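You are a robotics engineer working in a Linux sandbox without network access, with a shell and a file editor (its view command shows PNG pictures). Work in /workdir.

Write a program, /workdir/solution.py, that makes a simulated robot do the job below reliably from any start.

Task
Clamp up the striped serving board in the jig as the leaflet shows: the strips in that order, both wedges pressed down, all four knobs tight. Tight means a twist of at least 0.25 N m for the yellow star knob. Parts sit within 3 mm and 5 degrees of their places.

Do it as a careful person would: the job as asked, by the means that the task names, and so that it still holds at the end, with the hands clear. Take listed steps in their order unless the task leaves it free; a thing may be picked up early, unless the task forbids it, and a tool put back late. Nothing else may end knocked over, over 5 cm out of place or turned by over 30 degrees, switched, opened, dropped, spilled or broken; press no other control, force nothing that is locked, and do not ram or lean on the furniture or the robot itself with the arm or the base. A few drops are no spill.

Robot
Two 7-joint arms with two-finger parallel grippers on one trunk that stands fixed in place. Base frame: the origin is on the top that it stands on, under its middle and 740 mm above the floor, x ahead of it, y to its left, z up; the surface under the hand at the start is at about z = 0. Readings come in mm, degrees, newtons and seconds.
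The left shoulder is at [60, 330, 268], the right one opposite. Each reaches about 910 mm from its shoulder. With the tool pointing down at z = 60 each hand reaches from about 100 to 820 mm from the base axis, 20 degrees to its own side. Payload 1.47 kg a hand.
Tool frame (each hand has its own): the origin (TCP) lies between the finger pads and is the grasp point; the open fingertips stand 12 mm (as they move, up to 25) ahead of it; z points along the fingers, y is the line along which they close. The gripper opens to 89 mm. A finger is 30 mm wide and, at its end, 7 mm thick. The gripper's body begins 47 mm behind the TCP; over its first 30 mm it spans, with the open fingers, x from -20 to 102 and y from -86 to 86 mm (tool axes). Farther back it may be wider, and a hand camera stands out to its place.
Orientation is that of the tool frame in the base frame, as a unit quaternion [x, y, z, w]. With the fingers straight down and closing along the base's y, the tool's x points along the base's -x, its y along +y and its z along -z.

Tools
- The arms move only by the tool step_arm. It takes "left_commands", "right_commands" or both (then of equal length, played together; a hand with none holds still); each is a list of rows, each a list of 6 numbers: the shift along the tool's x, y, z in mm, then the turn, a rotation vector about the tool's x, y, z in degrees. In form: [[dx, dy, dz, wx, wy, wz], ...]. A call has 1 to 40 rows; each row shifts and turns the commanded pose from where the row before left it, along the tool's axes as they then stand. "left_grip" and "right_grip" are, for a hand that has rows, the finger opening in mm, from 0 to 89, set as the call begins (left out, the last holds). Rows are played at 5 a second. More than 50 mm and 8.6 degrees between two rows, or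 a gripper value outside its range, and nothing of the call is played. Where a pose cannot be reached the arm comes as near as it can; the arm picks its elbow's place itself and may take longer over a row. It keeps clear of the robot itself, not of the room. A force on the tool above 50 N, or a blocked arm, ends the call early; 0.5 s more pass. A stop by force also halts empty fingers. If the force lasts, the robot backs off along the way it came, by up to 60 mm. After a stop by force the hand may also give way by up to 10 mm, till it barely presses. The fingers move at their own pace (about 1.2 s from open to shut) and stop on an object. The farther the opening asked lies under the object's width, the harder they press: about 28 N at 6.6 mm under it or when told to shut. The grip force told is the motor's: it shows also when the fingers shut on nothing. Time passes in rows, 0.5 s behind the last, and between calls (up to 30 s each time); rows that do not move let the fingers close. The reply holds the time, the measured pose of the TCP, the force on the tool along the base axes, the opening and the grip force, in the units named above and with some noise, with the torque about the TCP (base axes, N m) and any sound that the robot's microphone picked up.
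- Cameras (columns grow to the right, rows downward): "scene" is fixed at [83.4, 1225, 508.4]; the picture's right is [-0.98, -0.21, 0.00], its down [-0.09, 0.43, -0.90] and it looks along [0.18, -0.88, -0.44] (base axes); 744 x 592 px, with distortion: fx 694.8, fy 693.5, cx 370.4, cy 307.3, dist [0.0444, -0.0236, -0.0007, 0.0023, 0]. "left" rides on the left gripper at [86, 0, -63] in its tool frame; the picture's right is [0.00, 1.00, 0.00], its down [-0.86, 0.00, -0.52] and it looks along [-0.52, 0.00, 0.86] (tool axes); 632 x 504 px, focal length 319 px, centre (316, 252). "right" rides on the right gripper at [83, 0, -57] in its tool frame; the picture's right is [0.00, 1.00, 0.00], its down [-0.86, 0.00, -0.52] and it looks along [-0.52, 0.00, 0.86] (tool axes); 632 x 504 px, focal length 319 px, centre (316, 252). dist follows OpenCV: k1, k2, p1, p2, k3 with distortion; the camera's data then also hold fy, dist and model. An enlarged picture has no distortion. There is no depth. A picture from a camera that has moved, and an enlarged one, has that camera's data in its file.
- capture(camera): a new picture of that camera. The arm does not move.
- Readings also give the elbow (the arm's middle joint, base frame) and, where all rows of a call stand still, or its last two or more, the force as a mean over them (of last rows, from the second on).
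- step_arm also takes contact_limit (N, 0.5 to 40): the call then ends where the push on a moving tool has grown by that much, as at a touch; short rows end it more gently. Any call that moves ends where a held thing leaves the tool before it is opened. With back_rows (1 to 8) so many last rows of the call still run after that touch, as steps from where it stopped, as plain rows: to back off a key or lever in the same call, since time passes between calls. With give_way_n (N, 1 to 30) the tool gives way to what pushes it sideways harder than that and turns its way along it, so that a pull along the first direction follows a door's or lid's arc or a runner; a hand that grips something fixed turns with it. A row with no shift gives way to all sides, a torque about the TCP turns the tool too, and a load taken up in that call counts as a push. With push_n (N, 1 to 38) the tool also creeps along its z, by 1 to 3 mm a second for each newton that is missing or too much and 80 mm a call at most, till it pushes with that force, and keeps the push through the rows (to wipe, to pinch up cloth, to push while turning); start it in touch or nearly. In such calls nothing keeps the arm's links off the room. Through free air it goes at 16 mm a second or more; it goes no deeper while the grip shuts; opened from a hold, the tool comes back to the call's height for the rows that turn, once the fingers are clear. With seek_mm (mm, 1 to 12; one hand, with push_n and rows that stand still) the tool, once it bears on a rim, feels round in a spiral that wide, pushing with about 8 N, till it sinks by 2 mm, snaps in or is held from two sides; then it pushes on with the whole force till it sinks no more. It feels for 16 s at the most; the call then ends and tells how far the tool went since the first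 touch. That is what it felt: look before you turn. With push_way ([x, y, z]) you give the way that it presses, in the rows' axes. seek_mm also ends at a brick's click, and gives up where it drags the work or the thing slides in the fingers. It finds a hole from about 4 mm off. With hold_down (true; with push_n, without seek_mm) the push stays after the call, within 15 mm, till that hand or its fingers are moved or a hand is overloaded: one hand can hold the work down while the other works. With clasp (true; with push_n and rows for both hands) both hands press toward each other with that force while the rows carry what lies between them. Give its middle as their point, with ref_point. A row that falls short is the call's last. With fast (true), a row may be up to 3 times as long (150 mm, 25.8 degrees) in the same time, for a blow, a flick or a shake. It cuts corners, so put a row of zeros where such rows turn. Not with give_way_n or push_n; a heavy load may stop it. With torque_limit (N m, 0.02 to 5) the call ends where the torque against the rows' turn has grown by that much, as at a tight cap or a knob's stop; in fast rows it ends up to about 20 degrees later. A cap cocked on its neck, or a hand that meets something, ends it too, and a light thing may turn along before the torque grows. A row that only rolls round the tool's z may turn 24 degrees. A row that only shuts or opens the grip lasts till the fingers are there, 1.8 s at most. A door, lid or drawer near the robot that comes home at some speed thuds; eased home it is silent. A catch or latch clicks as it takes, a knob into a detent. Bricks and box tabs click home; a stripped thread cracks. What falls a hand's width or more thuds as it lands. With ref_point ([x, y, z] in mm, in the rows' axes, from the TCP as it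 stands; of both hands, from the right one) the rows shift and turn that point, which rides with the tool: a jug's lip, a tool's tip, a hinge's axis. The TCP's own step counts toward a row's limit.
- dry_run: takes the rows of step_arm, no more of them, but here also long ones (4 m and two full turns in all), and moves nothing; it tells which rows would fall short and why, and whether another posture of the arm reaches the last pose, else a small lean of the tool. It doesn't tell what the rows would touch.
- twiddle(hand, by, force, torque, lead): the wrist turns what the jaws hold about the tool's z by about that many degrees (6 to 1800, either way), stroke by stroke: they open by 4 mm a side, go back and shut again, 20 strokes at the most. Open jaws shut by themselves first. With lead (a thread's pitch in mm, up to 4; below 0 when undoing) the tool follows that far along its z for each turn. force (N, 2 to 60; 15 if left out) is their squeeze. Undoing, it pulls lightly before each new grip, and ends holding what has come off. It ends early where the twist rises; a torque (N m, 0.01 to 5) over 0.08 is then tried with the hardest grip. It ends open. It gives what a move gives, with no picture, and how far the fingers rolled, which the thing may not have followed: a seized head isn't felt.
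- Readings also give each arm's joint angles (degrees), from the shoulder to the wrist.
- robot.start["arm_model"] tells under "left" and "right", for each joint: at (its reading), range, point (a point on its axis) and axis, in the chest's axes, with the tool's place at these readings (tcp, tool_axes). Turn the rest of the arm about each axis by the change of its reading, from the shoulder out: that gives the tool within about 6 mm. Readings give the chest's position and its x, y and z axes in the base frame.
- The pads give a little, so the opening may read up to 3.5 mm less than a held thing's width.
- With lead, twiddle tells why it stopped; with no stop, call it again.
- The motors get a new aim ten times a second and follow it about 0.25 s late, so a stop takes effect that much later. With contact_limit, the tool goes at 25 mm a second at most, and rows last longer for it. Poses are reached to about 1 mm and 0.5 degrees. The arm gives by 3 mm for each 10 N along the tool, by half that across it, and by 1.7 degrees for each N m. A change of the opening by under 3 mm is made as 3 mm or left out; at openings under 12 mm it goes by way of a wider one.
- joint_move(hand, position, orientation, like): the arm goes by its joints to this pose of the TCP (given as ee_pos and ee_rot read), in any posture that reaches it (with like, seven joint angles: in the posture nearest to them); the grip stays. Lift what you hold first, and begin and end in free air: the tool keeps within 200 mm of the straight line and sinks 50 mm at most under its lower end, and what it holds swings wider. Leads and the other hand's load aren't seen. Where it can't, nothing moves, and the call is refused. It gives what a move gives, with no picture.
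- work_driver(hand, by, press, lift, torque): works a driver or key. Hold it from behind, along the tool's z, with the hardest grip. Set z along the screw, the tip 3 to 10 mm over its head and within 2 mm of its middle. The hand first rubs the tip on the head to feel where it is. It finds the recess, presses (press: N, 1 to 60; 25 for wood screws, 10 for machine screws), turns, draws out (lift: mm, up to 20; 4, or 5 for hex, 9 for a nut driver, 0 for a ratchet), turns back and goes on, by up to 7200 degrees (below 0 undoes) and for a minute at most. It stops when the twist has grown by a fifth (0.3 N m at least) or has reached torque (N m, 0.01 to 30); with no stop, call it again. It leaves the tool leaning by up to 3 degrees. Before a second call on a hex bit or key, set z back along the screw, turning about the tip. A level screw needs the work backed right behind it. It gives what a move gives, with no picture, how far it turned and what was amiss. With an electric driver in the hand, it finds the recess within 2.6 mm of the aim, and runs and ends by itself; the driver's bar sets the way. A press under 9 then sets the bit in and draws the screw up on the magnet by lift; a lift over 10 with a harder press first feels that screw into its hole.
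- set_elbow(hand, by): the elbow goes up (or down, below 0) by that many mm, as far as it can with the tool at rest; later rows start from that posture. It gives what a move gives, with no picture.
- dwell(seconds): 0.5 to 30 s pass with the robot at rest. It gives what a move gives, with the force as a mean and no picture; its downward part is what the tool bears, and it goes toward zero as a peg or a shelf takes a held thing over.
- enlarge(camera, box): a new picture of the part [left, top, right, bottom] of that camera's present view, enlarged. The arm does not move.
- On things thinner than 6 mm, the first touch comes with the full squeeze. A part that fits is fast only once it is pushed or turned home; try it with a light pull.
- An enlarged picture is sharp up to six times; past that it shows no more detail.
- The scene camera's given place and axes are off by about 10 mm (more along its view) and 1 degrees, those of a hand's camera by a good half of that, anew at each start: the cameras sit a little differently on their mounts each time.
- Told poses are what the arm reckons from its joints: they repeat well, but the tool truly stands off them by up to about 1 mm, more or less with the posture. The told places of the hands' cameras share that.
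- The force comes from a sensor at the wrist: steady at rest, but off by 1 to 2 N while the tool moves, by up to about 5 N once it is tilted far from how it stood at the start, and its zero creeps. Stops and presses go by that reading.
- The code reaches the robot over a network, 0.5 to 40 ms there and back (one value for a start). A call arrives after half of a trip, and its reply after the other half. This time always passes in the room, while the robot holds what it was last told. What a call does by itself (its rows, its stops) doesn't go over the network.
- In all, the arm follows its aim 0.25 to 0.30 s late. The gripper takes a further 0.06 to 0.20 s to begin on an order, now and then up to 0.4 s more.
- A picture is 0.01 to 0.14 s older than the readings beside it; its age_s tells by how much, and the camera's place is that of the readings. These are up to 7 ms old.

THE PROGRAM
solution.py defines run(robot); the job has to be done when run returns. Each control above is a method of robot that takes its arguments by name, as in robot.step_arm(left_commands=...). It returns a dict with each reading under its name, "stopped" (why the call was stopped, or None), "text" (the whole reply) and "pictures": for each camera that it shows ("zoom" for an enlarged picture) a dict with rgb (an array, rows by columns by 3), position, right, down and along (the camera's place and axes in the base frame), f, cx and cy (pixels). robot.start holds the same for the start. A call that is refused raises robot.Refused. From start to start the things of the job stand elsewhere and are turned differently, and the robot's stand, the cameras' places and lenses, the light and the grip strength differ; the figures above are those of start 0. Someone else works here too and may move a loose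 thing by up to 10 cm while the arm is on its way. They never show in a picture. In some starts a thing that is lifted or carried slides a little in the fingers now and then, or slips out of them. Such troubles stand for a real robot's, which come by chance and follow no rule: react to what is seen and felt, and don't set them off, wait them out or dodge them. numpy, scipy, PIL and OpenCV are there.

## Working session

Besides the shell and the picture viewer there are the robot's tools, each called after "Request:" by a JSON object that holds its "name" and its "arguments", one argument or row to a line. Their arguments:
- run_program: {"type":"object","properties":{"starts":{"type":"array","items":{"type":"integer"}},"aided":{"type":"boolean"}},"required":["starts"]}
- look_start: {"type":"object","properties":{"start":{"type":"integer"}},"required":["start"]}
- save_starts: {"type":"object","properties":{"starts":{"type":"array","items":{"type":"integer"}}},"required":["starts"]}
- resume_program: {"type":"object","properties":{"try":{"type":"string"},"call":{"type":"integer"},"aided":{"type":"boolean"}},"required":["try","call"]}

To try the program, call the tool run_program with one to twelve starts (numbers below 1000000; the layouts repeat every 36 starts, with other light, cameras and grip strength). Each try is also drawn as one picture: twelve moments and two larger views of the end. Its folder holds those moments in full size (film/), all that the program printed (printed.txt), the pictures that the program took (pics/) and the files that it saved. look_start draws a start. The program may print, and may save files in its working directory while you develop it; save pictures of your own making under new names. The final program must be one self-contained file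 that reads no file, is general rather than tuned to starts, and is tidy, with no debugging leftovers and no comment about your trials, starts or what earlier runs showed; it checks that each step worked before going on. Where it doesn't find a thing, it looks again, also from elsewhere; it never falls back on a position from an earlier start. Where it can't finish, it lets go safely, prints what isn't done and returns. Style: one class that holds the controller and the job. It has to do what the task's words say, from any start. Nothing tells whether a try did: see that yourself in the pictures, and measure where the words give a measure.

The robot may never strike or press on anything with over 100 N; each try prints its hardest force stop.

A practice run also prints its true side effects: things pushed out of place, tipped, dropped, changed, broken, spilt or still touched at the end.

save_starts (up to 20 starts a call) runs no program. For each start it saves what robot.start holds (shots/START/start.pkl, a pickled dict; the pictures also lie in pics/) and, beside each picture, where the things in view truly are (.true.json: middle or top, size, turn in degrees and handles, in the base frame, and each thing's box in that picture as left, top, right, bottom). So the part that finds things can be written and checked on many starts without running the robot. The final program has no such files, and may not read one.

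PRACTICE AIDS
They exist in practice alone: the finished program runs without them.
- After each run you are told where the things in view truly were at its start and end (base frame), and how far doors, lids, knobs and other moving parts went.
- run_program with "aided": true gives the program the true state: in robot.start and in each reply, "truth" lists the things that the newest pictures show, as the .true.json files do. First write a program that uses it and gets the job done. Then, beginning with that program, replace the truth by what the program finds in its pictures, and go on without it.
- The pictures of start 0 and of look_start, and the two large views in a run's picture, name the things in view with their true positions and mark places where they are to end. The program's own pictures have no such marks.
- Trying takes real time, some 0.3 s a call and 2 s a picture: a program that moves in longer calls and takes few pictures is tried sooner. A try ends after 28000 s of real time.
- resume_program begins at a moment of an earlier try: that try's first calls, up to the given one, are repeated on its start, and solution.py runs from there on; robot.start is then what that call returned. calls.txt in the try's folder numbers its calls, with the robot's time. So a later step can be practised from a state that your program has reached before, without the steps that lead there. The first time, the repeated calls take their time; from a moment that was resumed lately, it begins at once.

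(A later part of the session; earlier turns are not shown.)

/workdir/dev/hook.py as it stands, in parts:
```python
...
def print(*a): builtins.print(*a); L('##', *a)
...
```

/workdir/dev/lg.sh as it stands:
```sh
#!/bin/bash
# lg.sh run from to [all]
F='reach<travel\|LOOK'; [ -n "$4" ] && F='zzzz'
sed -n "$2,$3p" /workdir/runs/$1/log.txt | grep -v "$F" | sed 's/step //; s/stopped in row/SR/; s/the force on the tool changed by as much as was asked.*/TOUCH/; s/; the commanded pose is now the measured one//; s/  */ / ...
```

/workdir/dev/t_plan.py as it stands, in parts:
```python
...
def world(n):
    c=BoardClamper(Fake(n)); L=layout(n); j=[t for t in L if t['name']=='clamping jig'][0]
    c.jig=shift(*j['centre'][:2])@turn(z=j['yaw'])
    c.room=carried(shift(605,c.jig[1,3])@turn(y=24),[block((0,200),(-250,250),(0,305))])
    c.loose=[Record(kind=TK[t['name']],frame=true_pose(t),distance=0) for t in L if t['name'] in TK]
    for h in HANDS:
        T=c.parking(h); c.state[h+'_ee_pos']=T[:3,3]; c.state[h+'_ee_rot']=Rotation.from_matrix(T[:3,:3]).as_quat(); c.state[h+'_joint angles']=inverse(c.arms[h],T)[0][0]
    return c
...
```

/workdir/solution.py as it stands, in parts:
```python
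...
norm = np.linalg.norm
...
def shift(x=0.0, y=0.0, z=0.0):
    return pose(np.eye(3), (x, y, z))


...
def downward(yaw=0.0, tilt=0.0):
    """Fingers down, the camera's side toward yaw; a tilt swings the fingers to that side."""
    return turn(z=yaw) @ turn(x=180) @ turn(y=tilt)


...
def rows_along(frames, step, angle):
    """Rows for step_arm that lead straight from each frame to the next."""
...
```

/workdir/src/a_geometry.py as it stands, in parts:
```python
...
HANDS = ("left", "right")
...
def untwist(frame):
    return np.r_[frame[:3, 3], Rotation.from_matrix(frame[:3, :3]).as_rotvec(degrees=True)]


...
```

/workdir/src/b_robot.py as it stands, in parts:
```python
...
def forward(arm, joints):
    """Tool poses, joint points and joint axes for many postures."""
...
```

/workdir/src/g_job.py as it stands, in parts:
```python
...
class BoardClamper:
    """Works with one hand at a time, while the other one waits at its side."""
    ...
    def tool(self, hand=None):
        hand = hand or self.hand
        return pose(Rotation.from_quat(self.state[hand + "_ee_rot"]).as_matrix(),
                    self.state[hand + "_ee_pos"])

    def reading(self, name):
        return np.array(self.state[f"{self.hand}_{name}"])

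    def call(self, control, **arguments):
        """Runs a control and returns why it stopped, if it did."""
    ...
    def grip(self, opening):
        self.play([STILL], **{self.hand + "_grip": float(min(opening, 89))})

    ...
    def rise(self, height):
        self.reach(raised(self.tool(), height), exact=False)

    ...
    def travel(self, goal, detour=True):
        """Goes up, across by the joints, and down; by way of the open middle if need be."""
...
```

```bash
cd /workdir; W=170 dev/lg.sh 019_start1 668 830 | grep -v 'reach<rise<insert\|reach<insert\|feel<insert\|^ feel' | head -90; cat runs/019_start1/printed.txt | head; ls runs/019_start1
```

```text
 plan ('oak bar',array([ 364.8,-372.9,8.9]),'right',0.5,False,array([ 45. ,0. ,18.8,180. ,0. ,0. ]))
474 770/768 r join swing<travel<look_at<inspect 0 p [517.9,-243.1,191.3] F [0.2,0.5,-1.0] T0.03 o 28.1 q [ 10 5 -3 116 9 63 -89] 
475 771/769 r join swing<travel<look_at<inspect 0 p [367.3,-414.1,188.2] F [0.2,0.4,-1.1] T0.03 o 28.1 q [ -23 -20 -3 143 18 66 -125] 
 inspect knob(37,-108,11) knob(209,120,11) knob(217,180,11) knob(232,250,11) wedg(209,-75,15) oak (364,-373,9)
 plan ('oak bar',array([ 364.5,-372.6,8.9]),'right',0.5,False,array([ 45. ,0. ,18.8,180. ,0. ,0. ]))
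477 775/775 r grip<pick<fetch<lay_oak_bar 1 {'right_grip': 45.0} p [367.9,-414.5,188.4] F [0.2,0.4,-0.1] T0.03 o 45.2 q [ -23 -19 -3 143 18 66 -125] 
478 778/777 r join swing<travel<pick<fetch 0 p [409.1,-370.3,82.4] F [0.2,0.3,-0.1] T0.01 o 45.2 q [ -9 -7 3 152 1 35 -9] 
 fit pick oak bar 0.79 0.79 [ 0.4 2.5 -0. -0. -0. 0.1]
480 779/778 r reach<pick<fetch<lay_oak_bar 2 p [410.4,-368.4,68.1] F [0.0,0.5,0.0] T0.01 o 45.2 q [ -9 -4 3 152 0 31 -9] 
481 781/779 r feel<pick<fetch<lay_oak_bar 5 {'contact': 6} p [409.6,-367.9,52.4] F [0.2,0.4,0.1] T0.01 o 45.2 q [ -9 -1 3 153 0 28 -8] 
482 784/781 r feel<pick<fetch<lay_oak_bar 14 {'contact': 6} p [409.6,-368.7,27.5] F [0.1,0.7,-0.1] T0.01 o 45.2 q [ -9 3 3 153 0 23 -9] 
483 786/783 r grip<pick<fetch<lay_oak_bar 1 {'right_grip': 20.0} p [409.7,-368.7,27.5] F [0.4,0.8,-0.1] T0.04 o 28.1 q [ -9 3 3 153 0 23 -9] 
 fit see_load oak bar 0.49 0.72 [ 0.4 0.4 -1. -0. 0. 0.1]
485 787/785 r reach<rise<pick<fetch 3 p [409.2,-368.5,82.0] F [0.4,0.5,-1.5] T0.01 o 28.1 q [ -9 -7 3 152 1 34 -9] 
486 791/790 r join swing<travel<hover<fetch 0 p [525.6,-20.8,150.3] F [0.3,0.3,-0.9] T0.01 o 28.1 q [ 33 21 0 102 0 56 119] 
 track_jig (True,array([-0.9,0.6,0.1]))
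 track_load [ -45. -0. 18.6 -180. -0. -0.1]
491 798/799 r grip<release<lay_oak_bar 1 {'right_grip': 40.0} p [527.1,-21.2,80.5] F [0.2,0.4,0.0] T0.01 o 40.0 q [ 33 27 0 105 0 46 119] 
492 800/800 r reach<rise<lay_oak_bar 3 p [527.5,-21.4,140.8] F [0.1,0.3,0.0] T0.01 o 40.3 q [ 33 22 0 102 0 55 119] 
493 801/801 r grip<look_at<sits<lay_oak_bar 1 {'right_grip': 89.0} p [527.5,-21.4,140.4] F [0.2,0.4,-0.1] T0.01 o 88.7 q [ 33 22 0 102 0 55 119] 
494 803/802 r join swing<travel<look_at<sits 0 p [500.0,59.0,248.5] F [0.3,0.4,-0.1] T-0.02 o 88.7 q [ 49 28 -1 76 -18 82 112] 
 track_jig (True,array([ 0.2,-0.7,-0.1]))
 fit sits oak bar 0.81 0.82 [ 0.6 1.1 -0.1 -0. -0. 0.4]
==== Laying an oak bar (96,) call 495
496 806/805 r join swing<travel<use<look_at 0 p [529.9,-353.8,362.0] F [0.1,0.4,-0.2] T0.00 o 88.7 q [ 6 1 -4 93 -9 88 56] 
497 808/807 r join swing<travel<use<look_at 0 p [296.1,-565.4,419.7] F [0.2,0.5,-0.2] T0.01 o 88.7 q [-43 -25 -1 109 0 95 0] 
498 811/809 l join swing<travel<look_at<look_over 0 p [329.0,348.3,384.9] F [-0.1,-0.4,0.2] T0.00 o 88.7 q [ 0 -34 0 120 -3 98 48] 
499 813/810 l join swing<travel<look_at<look_over 0 p [229.9,207.9,346.6] F [0.1,-0.5,0.4] T0.01 o 88.7 q [ 44 -42 0 131 -7 102 98] 
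500 814/811 l join swing<travel<look_at<look_over 0 p [108.9,183.8,305.3] F [0.1,-0.6,0.4] T0.01 o 88.7 q [ 81 -52 5 143 -8 104 142] 
502 816/813 l join swing<travel<use<look_at 0 p [230.7,207.6,347.2] F [0.0,-0.6,0.3] T0.00 o 88.7 q [ 39 -43 3 131 -5 101 94] 
503 819/815 l join swing<travel<use<look_at 0 p [329.4,347.4,385.3] F [0.0,-0.3,0.4] T0.01 o 88.7 q [ -3 -34 1 120 -2 98 47] 
504 821/816 l join swing<travel<use<look_at 0 p [294.7,564.5,420.2] F [0.0,-0.6,0.4] T0.01 o 88.7 q [-43 -25 -1 109 0 96 0] 
505 823/817 r join swing<travel<look_at<look_over 0 p [332.0,-335.1,388.6] F [0.0,0.3,-0.2] T0.00 o 88.7 q [ 4 -34 0 120 -5 98 43] 
506 825/818 r join swing<travel<look_at<look_over 0 p [223.2,-191.1,351.3] F [0.2,0.5,-0.1] T-0.02 o 88.7 q [ 48 -44 2 132 -8 100 83] 
507 826/819 r join swing<travel<look_at<look_over 0 p [96.2,-167.7,310.3] F [0.3,0.4,-0.1] T-0.02 o 88.7 q [ 92 -54 5 144 -12 101 123] 
509 828/822 r join swing<travel<look_at<look_over 0 p [96.4,33.2,310.5] F [0.5,0.5,-0.2] T-0.03 o 88.7 q [ 89 -13 4 117 -15 88 126] 
511 832/824 r join swing<travel<use<look_at 0 p [329.2,-96.2,346.6] F [0.0,0.6,-0.4] T-0.01 o 88.7 q [ 43 -17 4 114 -9 90 83] 
512 833/825 r join swing<travel<use<look_at 0 p [405.6,-343.4,382.8] F [0.3,0.4,-0.3] T0.00 o 88.7 q [ 0 -21 1 112 -5 93 42] 
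513 835/827 r join swing<travel<use<look_at 0 p [294.1,-564.7,419.7] F [0.2,0.5,-0.3] T0.01 o 88.7 q [-43 -25 -1 109 0 95 0] 
514 837/828 l join swing<travel<look_at<look_over 0 p [159.2,545.2,368.6] F [0.1,-0.5,0.4] T0.01 o 88.7 q [-67 -40 -3 127 5 99 -61] 
515 839/829 l join swing<travel<look_at<look_over 0 p [95.3,487.4,305.7] F [-0.2,-0.1,0.6] T0.01 o 88.7 q [ -93 -56 -5 146 12 101 -124] 
517 842/832 l join swing<travel<use<look_at 0 p [294.9,564.7,419.9] F [0.0,-0.4,0.2] T0.00 o 88.7 q [-43 -25 0 109 0 95 0] 
518 845/834 r join swing<travel<look_at<look_over 0 p [152.7,-450.1,312.6] F [0.2,0.3,-0.3] T0.01 o 88.7 q [-53 -72 -1 150 0 97 -22] 
520 848/837 r join swing<travel<use<look_at 0 p [294.2,-564.7,420.0] F [0.2,0.3,-0.4] T0.01 o 88.7 q [-43 -25 -1 109 0 95 0] 
521 850/838 l join swing<travel<look_at<look_over 0 p [364.5,397.3,305.9] F [0.0,-0.5,0.2] T0.02 o 88.7 q [ -9 -49 1 149 -6 61 24] 
523 852/840 l join swing<travel<use<look_at 0 p [294.2,565.0,419.8] F [-0.1,-0.3,0.3] T0.00 o 88.7 q [-43 -25 -1 109 0 95 0] 
524 854/842 r join swing<travel<look_at<look_over 0 p [366.2,-367.8,310.7] F [0.3,0.5,-0.3] T-0.02 o 88.7 q [ -3 -49 2 148 -8 63 30] 
 plan ('oak bar',array([ 390.7,-428.5,9. ]),'right',0.5,False,array([-45. ,-0. ,18.8,0. ,180. ,0. ]))
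526 858/847 r join swing<travel<look_at<inspect 0 p [367.2,-394.7,188.7] F [0.3,0.5,-0.3] T-0.03 o 88.7 q [ -5 -38 3 160 -20 48 69] 
 inspect knob(37,-108,11) knob(209,120,11) knob(217,180,11) knob(232,250,11) wedg(209,-75,15) oak (391,-429,9)
 plan ('oak bar',array([ 391. ,-428.8,8.8]),'right',0.5,False,array([-45. ,-0. ,18.8,0. ,180. ,0. ]))
528 860/850 r grip<pick<fetch<lay_oak_bar 1 {'right_grip': 45.0} p [367.2,-394.7,188.9] F [0.4,0.5,-0.4] T-0.03 o 45.2 q [ -5 -38 3 160 -19 48 69] 
529 862/851 r join swing<travel<pick<fetch 0 p [384.3,-473.6,82.9] F [0.4,0.5,-0.2] T0.01 o 45.2 q [-22 -6 -1 151 0 35 75] 
 fit pick oak bar 0.96 0.98 [-0.5 0.3 -0.1 0. 0. 0.2]
531 863/853 r reach<pick<fetch<lay_oak_bar 2 p [384.0,-473.6,67.9] F [0.2,0.4,-0.3] T0.01 o 45.2 q [-22 -4 -1 152 0 31 75] 
532 864/853 r feel<pick<fetch<lay_oak_bar 5 {'contact': 6} p [383.4,-473.4,52.4] F [0.4,0.3,-0.2] T0.02 o 45.2 q [-22 -1 -1 152 0 28 74] 
533 868/855 r feel<pick<fetch<lay_oak_bar 14 {'contact': 6} p [383.9,-473.8,27.9] F [0.3,0.4,-0.2] T0.01 o 45.2 q [-22 3 -1 153 0 23 74] 
534 870/857 r grip<pick<fetch<lay_oak_bar 1 {'right_grip': 20.0} p [383.9,-473.9,27.9] F [0.2,0.3,-0.2] T0.02 o 28.1 q [-22 3 -1 153 0 23 74] 
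 fit see_load oak bar 0.77 1.00 [ 0. -0.4 -1.5 0. 0.2 0.2]
536 871/859 r reach<rise<pick<fetch 3 p [383.3,-473.6,82.9] F [0.4,0.4,-1.3] T0.01 o 28.1 q [-22 -6 -1 151 0 35 75] 
537 873/861 r join swing<travel<hover<fetch 0 p [461.3,-217.5,131.1] F [0.2,0.4,-1.3] T0.01 o 28.1 q [ 0 -2 14 136 0 45 17] 
538 875/863 r join swing<travel<hover<fetch 0 p [328.3,55.5,181.5] F [0.5,0.5,-1.3] T0.02 o 28.1 q [ 53 2 1 121 0 55 -38] 
 track_jig (False,array([0.,0.,0.]))
541 879/868 r join swing<travel<look_at<refind_jig 0 p [386.7,14.0,248.3] F [0.2,0.5,-1.2] T-0.02 o 28.1 q [ 44 -8 7 127 -19 50 63] 
 track_jig (True,array([-0.1,-0.2,-0. ]))
543 882/872 r join swing<travel<hover<fetch 0 p [328.0,55.4,151.0] F [0.3,0.3,-1.2] T0.01 o 28.1 q [ 50 5 4 123 0 50 -38] 
 fit see_load oak bar 0.68 0.93 [-4.9 -0.2 2.7 0. -1. -0.1]
 track_load [-40.3 -0.2 16.3 -0.1 178.9 -0. ]
## Laying an oak bar: the oak bar doesn't go in.
567 909/916 r recover 2 p [328.3,53.0,150.3] F [0.3,0.5,-1.1] T0.02 o 28.1 q [ 48 4 6 125 0 49 -40] 
568 910/918 r join swing<travel<look_at<look_over 0 p [132.8,117.9,293.0] F [0.4,0.5,-1.1] T0.06 o 28.1 q [ 80 -26 -1 145 12 27 -19] 
570 913/922 r join swing<travel<look_at<look_over 0 p [218.8,-65.3,309.0] F [0.0,0.4,-1.0] T0.02 o 28.1 q [ 51 -49 -1 148 15 64 -57] 
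571 914/924 r join swing<travel<look_at<look_over 0 p [151.7,-213.0,311.2] F [0.3,0.5,-1.2] T0.05 o 28.1 q [ 22 -71 -2 151 17 102 -95] 
573 916/927 r join swing<travel<look_at<look_over 0 p [186.5,-121.0,341.4] F [0.1,0.5,-1.1] T0.03 o 28.1 q [ 43 -43 -2 135 17 93 -108] 
574 918/929 r join swing<travel<look_at<look_over 0 p [167.1,20.6,310.7] F [0.2,0.3,-1.1] T0.01 o 28.1 q [ 62 -15 -1 119 17 85 -121] 
577 921/934 r join swing<travel<look_at<look_over 0 p [210.7,335.6,364.2] F [0.5,0.6,-1.0] T0.08 o 28.1 q [ 64 18 4 87 49 50 -76] the left upper arm leant on something,up
580 926/940 r join swing<travel<look_at<look_over 0 p [479.1,-9.8,322.8] F [0.3,0.5,-1.0] T0.06 o 28.1 q [ 28 -1 -4 111 40 63 -111] 
581 928/943 r join swing<travel<look_at<look_over 0 p [398.9,-369.4,332.7] F [0.3,0.6,-1.1] T0.05 o 28.1 q [ -17 -25 -4 125 21 84 -132] 
582 930/945 r join swing<travel<look_at<look_over 0 p [132.9,-469.5,310.5] F [0.4,0.5,-1.1] T0.05 o 28.1 q [ -55 -49 -10 140 1 105 -151] 
584 933/951 r join swing<travel<look_at<look_over 0 p [397.1,-443.7,351.3] F [0.4,0.6,-1.0] T0.02 o 28.1 q [ -19 -22 -5 118 9 85 -116] 
585 934/953 r join swing<travel<look_at<look_over 0 p [576.7,-113.3,344.4] F [0.2,0.4,-1.1] T0.04 o 28.1 q [ 11 4 6 97 15 65 -79] 
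586 937/955 r join swing<travel<look_at<look_over 0 p [403.8,318.0,293.6] F [0.3,0.5,-1.2] T0.06 o 28.1 q [ 56 30 1 76 23 44 -44] 
588 941/961 r join swing<travel<look_at<look_over 0 p [573.6,-109.8,317.1] F [0.3,0.6,-1.1] T0.04 o 28.1 q [ 16 6 0 98 20 65 -82] 
589 943/963 r join swing<travel<look_at<look_over 0 p [403.9,-418.9,311.1] F [0.2,0.7,-1.0] T0.04 o 28.1 q [ -25 -18 -1 122 17 85 -119] 
591 947/969 r join swing<travel<look_at<look_over 0 p [458.2,-232.3,307.6] F [0.5,0.6,-1.0] T0.05 o 28.1 q [ 5 -15 -1 121 18 73 -90] 
592 949/972 r join swing<travel<look_at<look_over 0 p [403.4,-20.2,310.2] F [0.3,0.5,-1.1] T0.04 o 28.1 q [ 34 -12 0 121 18 61 -62] 
## Laying an oak bar: no oak bar can be taken.
594 950/974 r recover 2 p [403.4,-19.9,311.1] F [0.2,0.6,-1.2] T0.02 o 28.1 q [ 34 -12 0 121 18 61 -62] 
595 952/976 r join swing<travel<look_at<look_over 0 p [132.7,118.2,292.4] F [0.5,0.5,-1.1] T0.07 o 28.1 q [ 80 -26 0 145 12 27 -20] 
597 955/981 r join swing<travel<look_at<look_over 0 p [218.6,-65.2,308.4] F [0.3,0.5,-1.0] T0.04 o 28.1 q [ 51 -49 -1 148 15 64 -57] 
Setting a wedge: the arm fell short.
Laying an oak bar: the oak bar doesn't go in.
Laying an oak bar: the oak bar doesn't go in.
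Laying an oak bar: no oak bar can be taken.
Laying an oak bar: no oak bar can be taken.
Laying an oak bar: no oak bar can be taken.
Laying an oak bar: no oak bar can be taken.
Not done: laying an oak bar; starting a knob; running a knob down; starting a knob; running a knob down; running a knob down; starting a knob; running a knob down; starting a knob; running a knob down; running a knob down; pressing a wedge again; pressing a wedge again; tightening a knob; tightening a knob; tightening a knob; tightening a knob
calls.txt
film
film.png
log.txt
pics
printed.txt
solution.py
state_0.pkl
state_115.pkl
state_148.pkl
state_179.pkl
state_208.pkl
state_237.pkl
state_267.pkl
state_294.pkl
state_332.pkl
state_423.pkl
state_428.pkl
state_434.pkl
state_48.pkl
state_495.pkl
state_84.pkl
v
```

```bash
cd /workdir; for s in 1 2 3 5 7 8; do echo start $s; grep -B1 'track_load' runs/019_start$s/log.txt | grep -v '^--' | grep 'fit' | sed 's/  */ /g' | awk '{print}' | cut -c15-90 | awk -F'[][]' '{split($2,a," "); if (a[1]>1||a[1]<-1||a[3]>1||a[3]<-1||a[5]>1||a[5]<-1) print}'; done
```

```text
start 1
walnut strip 0.00 0.99 [-0. 0.1 -1.1 -0. 0.1 0. ]
narrow maple strip 0.00 0.99 [-0. -0. -1.8 0. 0.4 0.1]
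pressure bar 0.23 0.98 [-3. 0. -2.8 -0. 0.3 -0. ]
wedge 0.37 0.97 [ 0.1 -0.2 1.5 -0.2 0. -0. ]
oak bar 0.69 0.93 [ 4.3 0.2 2.8 -0. 1.1 -0. ]
oak bar 0.68 0.93 [-4.9 -0.2 2.7 0. -1. -0.1]
start 2
narrow maple strip 0.00 0.98 [-0. 0.1 -1.6 -0. -0.5 -0. ]
cherry strip 0.00 0.83 [-0. -0.1 1.3 0. -0.1 -0.1]
wedge 0.61 0.86 [-0. -2.3 -1.1 -6.5 0. 0. ]
oak bar 0.73 0.92 [-4.3 -0.4 2.8 0. -1. -0.1]
start 3
cherry strip 0.01 0.98 [-0. -0. -1.8 0. 0.2 -0. ]
wide maple strip 0.01 0.67 [-0. 0.1 -3.1 -0. 0.1 0.1]
wide maple strip 0.01 0.78 [ 0.1 -0. -2.8 0. -1.6 0. ]
start 5
narrow maple strip 0.02 0.99 [-0. -0.1 1.1 0. 0.3 0. ]
walnut strip 0.00 0.99 [ 0. -0. 0.5 0. 1.5 0.2]
narrow maple strip 0.02 0.98 [-0. -0.1 1.9 0. 0.5 0. ]
pressure bar 0.01 0.38 [-0.2 -0.2 -4.4 0. 1.5 -0.1]
oak bar 0.62 0.89 [ 0.3 0. 1.5 -0. 0.6 -0. ]
oak bar 0.69 0.96 [ 0.1 0. -1.3 -0. 0.4 0. ]
start 7
narrow maple strip 0.01 0.98 [-0. 0.1 -2.8 -0. 0.5 -0. ]
walnut strip 0.01 0.97 [-0.1 0. -2.8 -0. 1.3 0.1]
walnut strip 0.00 0.95 [-0. -0.1 1.4 0. -2.4 0. ]
pressure bar 0.22 0.97 [ 1.3 0.1 -3.5 -0. 0. 0. ]
knob 0.52 0.89 [-1.6 1.3 1.8 -1. -1.4 0. ]
start 8
walnut strip 0.00 0.89 [ 0. 0. 1.6 -0. 0.8 0. ]
walnut strip 0.00 0.89 [-0. -0.1 1.1 0. -0.8 0. ]
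wedge 0.65 0.90 [ 0.2 -4.1 -1.2 1.9 0. -0. ]
```

```bash
cd /workdir; grep -n 'left the tool\|EXC\|leant\|REFUSED' runs/01[4-9]*/log.txt | cut -c1-330 | sed 's/  */ /g' | head -50
```

```text
runs/014_start7/log.txt:10: step_arm t 15.8 p [365.6, 503.7, 136.4] F [-0.1, -0.3, -0.4] T [0.05, -0.01, 0.0] o 16.1 0.0 j7 -32.4 stop stopped in row 3 (left hand): the held thing left the tool; the commanded pose is now the 
runs/018_start0/log.txt:33:576 EXC joint_move was refused it found no way there; nothing moved
runs/019_start1/log.txt:523:370 REFUSED joint_move swing<travel<hover<fetch [172.71073316183683, 87.16465360312742, 137.68034727975515]
runs/019_start1/log.txt:801:577 921/934 r join swing<travel<look_at<look_over 0 p [210.7, 335.6, 364.2] F [0.5, 0.6, -1.0] T0.08 o 28.1 q [ 64 18 4 87 49 50 -76] the left upper arm leant on something, up to 17 N
runs/019_start3/log.txt:161:120 EXC the part slipped out of the fingers
runs/019_start3/log.txt:162:120 207/209 l join swing<travel<hover<fetch 0 p [454.6, 441.2, 125.3] F [2.2, -2.4, 0.2] T0.01 o 10.1 q [-25 -2 9 138 0 44 129] stopped (left hand): the held thing left the tool; the commanded pose is now the measured one 
runs/019_start5/log.txt:724:517 REFUSED joint_move swing<travel<pick<fetch [98.3893083770479, 168.82050087065488, 84.1172678035762]
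runs/019_start5/log.txt:742:530 REFUSED joint_move swing<travel<pick<fetch [98.3893083770479, 168.82050087065488, 84.1172678035762]
runs/019_start5/log.txt:761:547 REFUSED joint_move swing<travel<pick<fetch [98.3893083770479, 168.82050087065485, 84.1172678035762]
runs/019_start7/log.txt:71:60 EXC the part slipped out of the fingers
runs/019_start7/log.txt:72:60 103/109 r step reach<travel<hover<fetch 2 p [355.8, -58.0, 117.1] F [0.1, -0.1, -0.1] T0.01 o 16.1 q [ 42 -3 0 140 0 42 39] stopped in row 2 (right hand): the held thing left the tool; the commanded pose is now the measured one 
runs/019_start7/log.txt:545:386 REFUSED joint_move swing<travel<pick<fetch [132.17628911934335, 220.8308320154538, 415.9754904912265]
runs/019_start7/log.txt:915:670 REFUSED joint_move swing<travel<pick<fetch [223.76914637565488, 294.686936897558, 84.15350048718483]
runs/019_start7/log.txt:1196:901 1608/1933 l join swing<travel<go_to_any<press_wedge 0 p [370.3, 289.7, 219.8] F [0.8, -0.8, 1.6] T0.00 o 0.0 q [ 83 -70 -55 143 -50 90 -141] stopped (left hand): the held thing left the tool; the commanded pose is now the measured one heard: thud
```

```bash
cd /workdir; grep -h 'would meet\|fell short\|fall short' runs/019*/log.txt | grep -v '^##' | sed 's/F \[[^]]*\]//; s/  */ /g' | cut -c1-420 | awk 'NR%3==1' | head -16
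```

```text
371 618/604 r step reach<swing<travel<hover 9 p [130.0, 68.6, 115.2] T-0.05 o 24.1 q [ 89 12 2 122 -25 69 -41] right hand out of reach, approached as far as the arm can: row 2 (row 2: the arm would meet the other arm; short by 6.0 mm and 7.0 degrees)
518 894/885 r step reach<swing<travel<pick 27 p [133.3, 161.4, 97.6] T0.02 o 52.6 q [ 67 16 14 119 -4 46 14] right hand out of reach, approached as far as the arm can: row 25 (row 25: the arm would meet the other arm; short by 13.0 mm and 3.0 degrees)
522 898/887 r step recover 3 p [134.4, 161.9, 132.7] T0.00 o 60.8 q [ 67 13 14 117 -3 51 14] right hand out of reach, approached as far as the arm can: row 2 (row 2: the arm would meet the other arm; short by 17.0 mm and 0.0 degrees)
525 901/890 r step reach<travel<use<look_at 8 p [134.4, 161.8, 132.3] T-0.01 o 60.8 q [ 67 13 14 117 -3 51 14] right hand out of reach, approached as far as the arm can: row 1 (row 1: the arm would meet the other arm; short by 34.0 mm and 0.0 degrees)
548 965/959 r step reach<swing<travel<pick 13 p [127.6, 165.0, 92.8] T0.02 o 52.6 q [ 60 17 22 120 -9 43 -109] right hand out of reach, approached as far as the arm can: row 12 (row 12: the arm would meet the other arm; short by 27.0 mm and 6.0 degrees)
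552 968/961 r step recover 3 p [126.4, 165.2, 121.6] T0.01 o 60.8 q [ 59 14 23 119 -8 47 -110] right hand out of reach, approached as far as the arm can: row 2 (row 2: the arm would meet the other arm; short by 28.0 mm and 0.0 degrees)
555 971/963 r step reach<travel<use<look_at 7 p [126.1, 165.2, 126.2] T0.00 o 60.8 q [ 59 13 23 119 -7 48 -110] right hand out of reach, approached as far as the arm can: row 1 (row 1: the arm would meet the other arm; short by 40.0 mm and 0.0 degrees)
561 992/990 r step recover 2 p [126.1, 165.1, 126.2] T-0.01 o 60.8 q [ 59 13 23 119 -7 48 -110] right hand out of reach, approached as far as the arm can: row 1 (row 1: the arm would meet the other arm; short by 24.0 mm and 0.0 degrees)
564 994/992 r step reach<travel<use<look_at 7 p [126.1, 165.1, 126.2] T0.00 o 60.8 q [ 59 13 23 119 -7 48 -110] right hand out of reach, approached as far as the arm can: row 1 (row 1: the arm would meet the other arm; short by 40.0 mm and 0.0 degrees)
 raise RuntimeError("the arm fell short")
388 648/636 r step reach<swing<travel<pick 2 p [149.6, 214.4, 416.5] T0.05 o 41.3 q [ 50 1 24 90 14 71 134] right hand out of reach, approached as far as the arm can: row 1 (row 1: the arm would meet the other arm; short by 19.0 mm and 1.0 degrees)
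```

View /workdir/runs/019_start5/film.png

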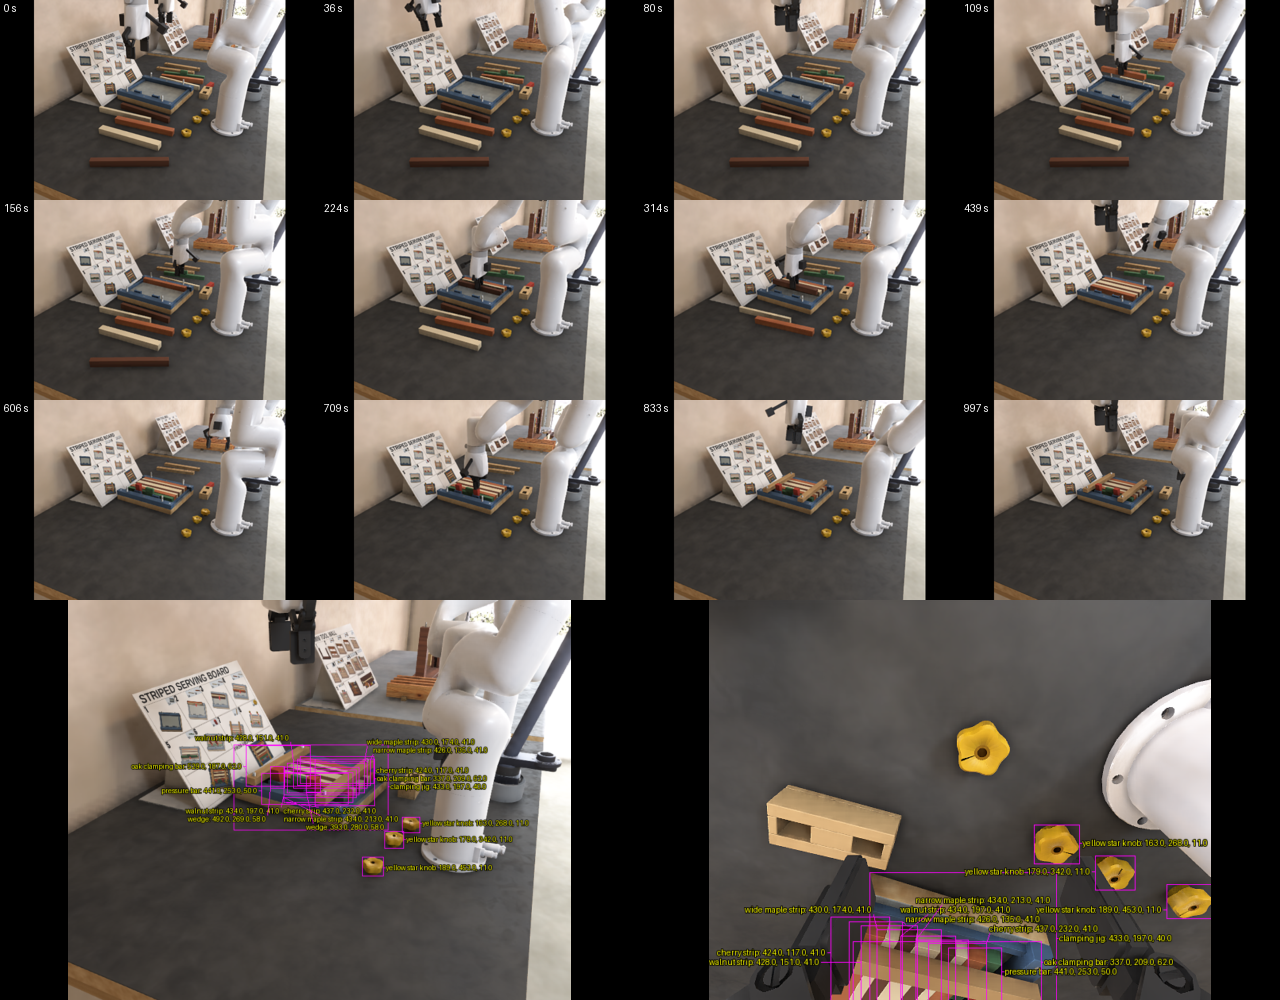

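```bash
cd /workdir; cat dev/off.py; python3 - <<'E'
exec(open('/workdir/dev/t_plan.py').read().split("if __name__")[0])
c=world(0)
for h in HANDS:
    a=c.arms[h]; print(h, a.at); P=forward(a,np.zeros(7)); print(P[0][0][:3,3]); print(P[1][0].round(0)); print(P[2][0].round(2))
for n in range(0,36,5):
    c=world(n); print(n,[c.arms[h].point[0].round(0) for h in HANDS], c.jig[:3,3], untwist(c.jig)[5].round(0))
E
```

```text
"""offline helpers: exec the source pieces, load saved views"""
import glob,pickle,sys,time,numpy as np
np.set_printoptions(suppress=True,precision=2,linewidth=170)
SRC=''.join(open(f).read() for f in sorted(glob.glob('/workdir/src/[a-z]_*.py')))
exec(compile(SRC,'solution_src','exec'),globals())
TK={'cherry strip':CHERRY,'narrow maple strip':NARROW,'walnut strip':WALNUT,'wide maple strip':WIDE,'oak clamping bar':OAK,'pressure bar':PRESSURE_BAR,'wedge':WEDGE,'yellow star knob':KNOB,'wedge stand':STAND}
def true_pose(t):
    k=TK[t['name']]; c=np.array(t['centre']); a=t['yaw']
    if k is OAK: a+=90
    if k is PRESSURE_BAR: c=c-[0,0,10]
    T=shift(*c)@turn(z=a)@turn(x=t['tilt'] if k is WEDGE else 0)
    if k in (CHERRY,NARROW,WALNUT,WIDE) and T[2,3]==13: T[2,3]=12.5
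    return T
def truth_of(V):
    th={}
    for v in V:
        for t in v['truth'] or []: th[(t['name'],tuple(t['centre']))]=t
    return list(th.values())
STARTS=(4,6,11,13,15,16,24,27,32,34)
def load(s): return pickle.load(open(f'/workdir/runs/008_start{s}/views.pkl','rb'))
def calibrated(s):
    """views with mounts fitted on all of a start's pictures"""
    C=pickle.load(open('/workdir/dev/mounts.pkl','rb')); V=load(s); out=[]; jig=None
    for h in HANDS:
        vs=[make_view(v['pic'],v['tool'],C[s,h],v['opening']) for v in V if v['hand']==h]
        jig,m,n=fit_screws(vs,C[s,h,'jig'],C[s,h],6)
        for w,v in zip(vs,[v for v in V if v['hand']==h]): w.tag=v['tag']; w.hand=h
        out+=vs
    return out,jig,truth_of(V)
import json
def layout(s):
    th={}
    for f in glob.glob(f'/workdir/shots/{s%36}/**/*.true.json',recursive=True):
        j=json.load(open(f)); j=j if isinstance(j,list) else j.get('things',j)
        for t in j: th[(t['name'],tuple(t['centre']))]=t
    return list(th.values())
def draw(v,fits,scale=2,covers=[]):
    im=cv2.resize(v.rgb[...,::-1],None,fx=scale,fy=scale,interpolation=cv2.INTER_CUBIC)
    for k,T in fits:
        p,n,_=silhouette(k,T,v,box_planes(own_hand(v)+covers))
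        for u in (project(v,p)+.5)*scale-.5: cv2.circle(im,tuple(int(round(x*16)) for x in u),16,(255,255,0),-1,cv2.LINE_AA,4)
    return im
left [-56.57 -17.35  24.11 120.79   7.23  75.23 144.7 ]
[ -40.99  330.17 1150.35]
[[  60.  330.  268.]
 [  60.  330.  268.]
 [  60.  330.  561.]
 [ 112.  330.  561.]
 [  35.  330.  904.]
 [  35.  330.  904.]
 [ -41.  330. 1001.]]
[[ 0.  0. -1.]
 [-0.  1.  0.]
 [ 0. -0. -1.]
 [-0.  1. -0.]
 [ 0. -0. -1.]
 [-0.  1. -0.]
 [-0. -0. -1.]]
right [  38.27   13.89    5.04   79.79   -1.21   86.38 -136.75]
[ -41.1  -329.91 1150.35]
[[  60. -330.  268.]
 [  60. -330.  268.]
 [  60. -330.  561.]
 [ 112. -330.  561.]
 [  35. -330.  904.]
 [  35. -330.  904.]
 [ -41. -330. 1001.]]
[[ 0.  0.  1.]
 [-0.  1.  0.]
 [-0.  0.  1.]
 [-0.  1.  0.]
 [-0. -0.  1.]
 [-0.  1. -0.]
 [ 0.  0.  1.]]
0 [array([ 60., 330., 268.]), array([  60., -330.,  268.])] [387. 200.   0.] -90.0
5 [array([ 60., 330., 268.]), array([  60., -330.,  268.])] [433. 197.   0.] 173.0
10 [array([ 60., 330., 268.]), array([  60., -330.,  268.])] [387.  50.   0.] -90.0
15 [array([ 60., 330., 268.]), array([  60., -330.,  268.])] [ 387. -250.    0.] -90.0
20 [array([ 60., 330., 268.]), array([  60., -330.,  268.])] [429. 248.   0.] -8.0
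25 [array([ 60., 330., 268.]), array([  60., -330.,  268.])] [450.   2.   0.] 1.0
30 [array([ 60., 330., 268.]), array([  60., -330.,  268.])] [387. -50.   0.] -90.0
35 [array([ 60., 330., 268.]), array([  60., -330.,  268.])] [387. -50.   0.] -90.0
```

```bash
cd /workdir; grep -rh "fall short" runs/0*/ --include=*.txt | grep -v raise | cut -c1-600 | sort | uniq | head -4
cat > dev/x_self.py <<'E'

import pickle
def run(robot):
    c = BoardClamper(robot); out = []
    for c.hand in HANDS: c.rise(max(380 - c.tool()[2, 3], 1))
    def park(hand, out_deg, r, z=420):
        s = 1 if hand == 'left' else -1
        a = np.radians(out_deg) * s
        return shift(60 + r * np.cos(a), 330 * s + r * np.sin(a), z) @ downward(out_deg * s)
    c.hand = 'left'; c.travel(park('left', 45, 330)); c.travel(park('left', 85, 470, 470)); print(c.reading('joint angles')); c.call('capture', camera='scene')
    c.hand = 'right'; c.grip(50)
    for start in ((330, 60, 200), (330, 300, 200)):
      for yaw in (0, 90, 180, 270):
        c.travel(shift(*start) @ downward(yaw)); T = c.tool(); q = c.reading('joint angles')
        for tgt in [(60, 330, 40), (60, 330, 200), (60, 330, 400), (0, 0, 40), (0, 0, 200), (-40, 160, 40), (-40, 160, 200), (60, -330, 40), (60,-330,200)]:
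            if start[1] > 200 and tgt[1] < 300: continue
            G = shift(*tgt) @ downward(yaw)
            rows = rows_along([T, G], norm((G - T)[:3, 3]) / 38.5, 8)
            r = robot.dry_run(right_commands=rows)
            out.append(dict(T=T, G=G, n=len(rows), q=q, text=r['text'], other=c.state['left_joint angles'], hand='right'))
            print(start, yaw, tgt, r['text'][:200])
    pickle.dump(out, open('dry.pkl', 'wb'))
E
cat src/[a-f]_*.py > solution.py; sed '/^def run(robot)/,$d' src/g_job.py >> solution.py; cat dev/x_self.py >> solution.py
```

```text
dry left [169, 349, 35] {'stopped': None, 'text': 'left hand would fall short: row 1 (row 1: joint 2, 4 at its end (1 is at the shoulder); short by 63.0 mm and 0.0 degrees; no clear posture reaches the last pose from here; it does with the tool turned by [0.0, 15.0, 0.0] degrees about the base axes)', 'left hand would fall short': 'row 1 (row 1: joint 2, 4 at its end (1 is at the shoulder); short by 63.0 mm and 0.0 degrees; no clear posture reaches the last pose from here; it does with the tool turned by [0.0, 15.0, 0.0] degrees about the base axes)', 'pictures': {}}
dry left [53, -248, 35] {'stopped': None, 'text': "left hand would fall short: row 1 (row 1: the arm would meet the robot's body; short by 98.0 mm and 6.0 degrees; no clear posture reaches the last pose from here)", 'left hand would fall short': "row 1 (row 1: the arm would meet the robot's body; short by 98.0 mm and 6.0 degrees; no clear posture reaches the last pose from here)", 'pictures': {}}
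dry left [53, -248, 35] {'stopped': None, 'text': 'left hand would fall short: row 1 (row 1: the arm would meet the other arm; short by 82.0 mm and 10.0 degrees; no clear posture reaches the last pose from here)', 'left hand would fall short': 'row 1 (row 1: the arm would meet the other arm; short by 82.0 mm and 10.0 degrees; no clear posture reaches the last pose from here)', 'pictures': {}}
dry right [169, 349, 35] {'stopped': None, 'text': "right hand would fall short: row 1 (row 1: the arm would meet the robot's body; short by 52.0 mm and 0.0 degrees; no clear posture reaches the last pose from here; it does with the tool turned by [21.0, 21.0, 0.0] degrees about the base axes)", 'right hand would fall short': "row 1 (row 1: the arm would meet the robot's body; short by 52.0 mm and 0.0 degrees; no clear posture reaches the last pose from here; it does with the tool turned by [21.0, 21.0, 0.0] degrees about the base axes)", 'pictures': {}}
```

Request:
{"name": "run_program", "arguments": {
  "starts": [0]
}}

```text
start 0: the program ran to its end; ended at 40 s after 63 calls; force stops 0; side effects: none; picture: runs/020_start0/film.png
truly, at the start (base frame, mm): clamping jig middle [387.0, 200.0, 40.0], turned -90.0 degrees; cherry strip middle [368.0, 503.0, 13.0], turned 4.0 degrees; narrow maple strip middle [416.0, 10.0, 13.0], turned -1.0 degrees; walnut strip middle [483.0, 406.0, 13.0], turned 0.0 degrees; wide maple strip middle [432.0, 579.0, 13.0], turned -9.0 degrees; walnut strip middle [274.0, 700.0, 13.0], turned -20.0 degrees; narrow maple strip middle [357.0, 449.0, 13.0], turned 0.0 degrees; cherry strip middle [412.0, -58.0, 13.0], turned -2.0 degrees; pressure bar middle [389.0, -115.0, 22.0], turned 5.0 degrees; wedge middle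 [163.0, 21.0, 7.0], turned 20.0 degrees; oak clamping bar middle [347.0, -175.0, 9.0], turned 89.0 degrees; wedge middle [104.0, -1.0, 7.0], turned -24.0 degrees; oak clamping bar middle [449.0, -289.0, 9.0], turned -112.0 degrees; yellow star knob middle [140.0, 117.0, 11.0], turned 166.0 degrees; yellow star knob middle [212.0, 339.0, 11.0], turned -106.0 degrees; yellow star knob middle [215.0, -39.0, 11.0], turned 39.0 degrees
truly, at the end (base frame, mm): clamping jig middle [387.0, 200.0, 40.0], turned -90.0 degrees; cherry strip middle [368.0, 503.0, 13.0], turned 4.0 degrees; narrow maple strip middle [416.0, 10.0, 13.0], turned -1.0 degrees; walnut strip middle [483.0, 406.0, 13.0], turned 0.0 degrees; wide maple strip middle [432.0, 579.0, 13.0], turned -9.0 degrees; walnut strip middle [274.0, 700.0, 13.0], turned -20.0 degrees; narrow maple strip middle [357.0, 449.0, 13.0], turned 0.0 degrees; cherry strip middle [412.0, -58.0, 13.0], turned -2.0 degrees; pressure bar middle [389.0, -115.0, 22.0], turned 5.0 degrees; wedge middle [163.0, 21.0, 7.0], turned 20.0 degrees; oak clamping bar middle [347.0, -175.0, 9.0], turned 89.0 degrees; wedge middle [104.0, -1.0, 7.0], turned -24.0 degrees; oak clamping bar middle [449.0, -289.0, 9.0], turned -112.0 degrees; yellow star knob middle [140.0, 117.0, 11.0], turned 166.0 degrees; yellow star knob middle [212.0, 339.0, 11.0], turned -106.0 degrees; yellow star knob middle [87.0, 217.0, 11.0], turned -177.0 degrees
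16, 17, 18, 19, 20, 21, 22, 23, 24, 25, 26, 27, 28, 29, 30, 31, 32, 33, 34, 35, 36, 37, 38, 39 (row 11: the arm would meet the other arm; short by 
(330, 300, 200) 0 (60, 330, 400) right hand would fall short: row 12, 13, 14, 15, 16, 17, 18, 19, 20, 21, 22, 23, 24, 25, 26, 27, 28, 29, 30, 31, 32, 33, 34, 35, 36, 37, 38, 39 (row 12: the arm would meet the other arm; short by 8.0 
(330, 300, 200) 90 (60, 330, 40) right hand would fall short: row 12, 13, 14, 15, 16, 17, 18, 19, 20, 21, 22, 23, 24, 25, 26, 27, 28, 29, 30, 31, 32, 33, 34, 35, 36, 37, 38, 39 (row 12: the arm would meet the other arm; short by 8.0 
(330, 300, 200) 90 (60, 330, 200) right hand would fall short: row 10, 11, 12, 13, 14, 15, 16, 17, 18, 19, 20, 21, 22, 23, 24, 25, 26, 27, 28, 29, 30, 31, 32, 33, 34, 35, 36, 37, 38, 39 (row 10: the arm would meet the other arm; short
(330, 300, 200) 90 (60, 330, 400) right hand would fall short: row 9, 10, 11, 12, 13, 14, 15, 16, 17, 18, 19, 20, 21, 22, 23, 24, 25, 26, 27, 28, 29, 30, 31, 32, 33, 34, 35, 36, 37, 38, 39 (row 9: the arm would meet the other arm; sho
(330, 300, 200) 180 (60, 330, 40) right hand would fall short: row 4, 5, 6, 7, 8, 9, 10, 11, 12, 13, 14, 15, 16, 17, 18, 19, 20, 21, 22, 23, 24, 25, 26, 27, 28, 29, 30, 31, 32, 33, 34, 35, 36, 37, 38, 39 (row 4: the arm would meet the
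(330, 300, 200) 180 (60, 330, 200) right hand would fall short: row 4, 5, 6, 7, 8, 9, 10, 11, 12, 13, 14, 15, 16, 17, 18, 19, 20, 21, 22, 23, 24, 25, 26, 27, 28, 29, 30, 31, 32, 33, 34, 35, 36, 37, 38, 39 (row 4: the arm would meet the
(330, 300, 200) 180 (60, 330, 400) right hand would fall short: row 4, 5, 6, 7, 8, 9, 10, 11, 12, 13, 14, 15, 16, 17, 18, 19, 20, 21, 22, 23, 24, 25, 26, 27, 28, 29, 30, 31, 32, 33, 34, 35, 36, 37, 38, 39 (row 4: the arm would meet the
(330, 300, 200) 270 (60, 330, 40) right hand would fall short: row 13, 14, 15, 16, 17, 18, 19, 20, 21, 22, 23, 24, 25, 26, 27, 28, 29, 30, 31, 32, 33, 34, 35, 36, 37, 38, 39 (row 13: the arm would meet the other arm; short by 5.0 mm a
(330, 300, 200) 270 (60, 330, 200) right hand would fall short: row 10, 11, 12, 13, 14, 15, 16, 17, 18, 19, 20, 21, 22, 23, 24, 25, 26, 27, 28, 29, 30, 31, 32, 33, 34, 35, 36, 37, 38, 39 (row 10: the arm would meet the other arm; short
(330, 300, 200) 270 (60, 330, 400) right hand would fall short: row 9, 10, 11, 12, 13, 14, 15, 16, 17, 18, 19, 20, 21, 22, 23, 24, 25, 26, 27, 28, 29, 30, 31, 32, 33, 34, 35, 36, 37, 38, 39 (row 9: the arm would meet the other arm; sho
```

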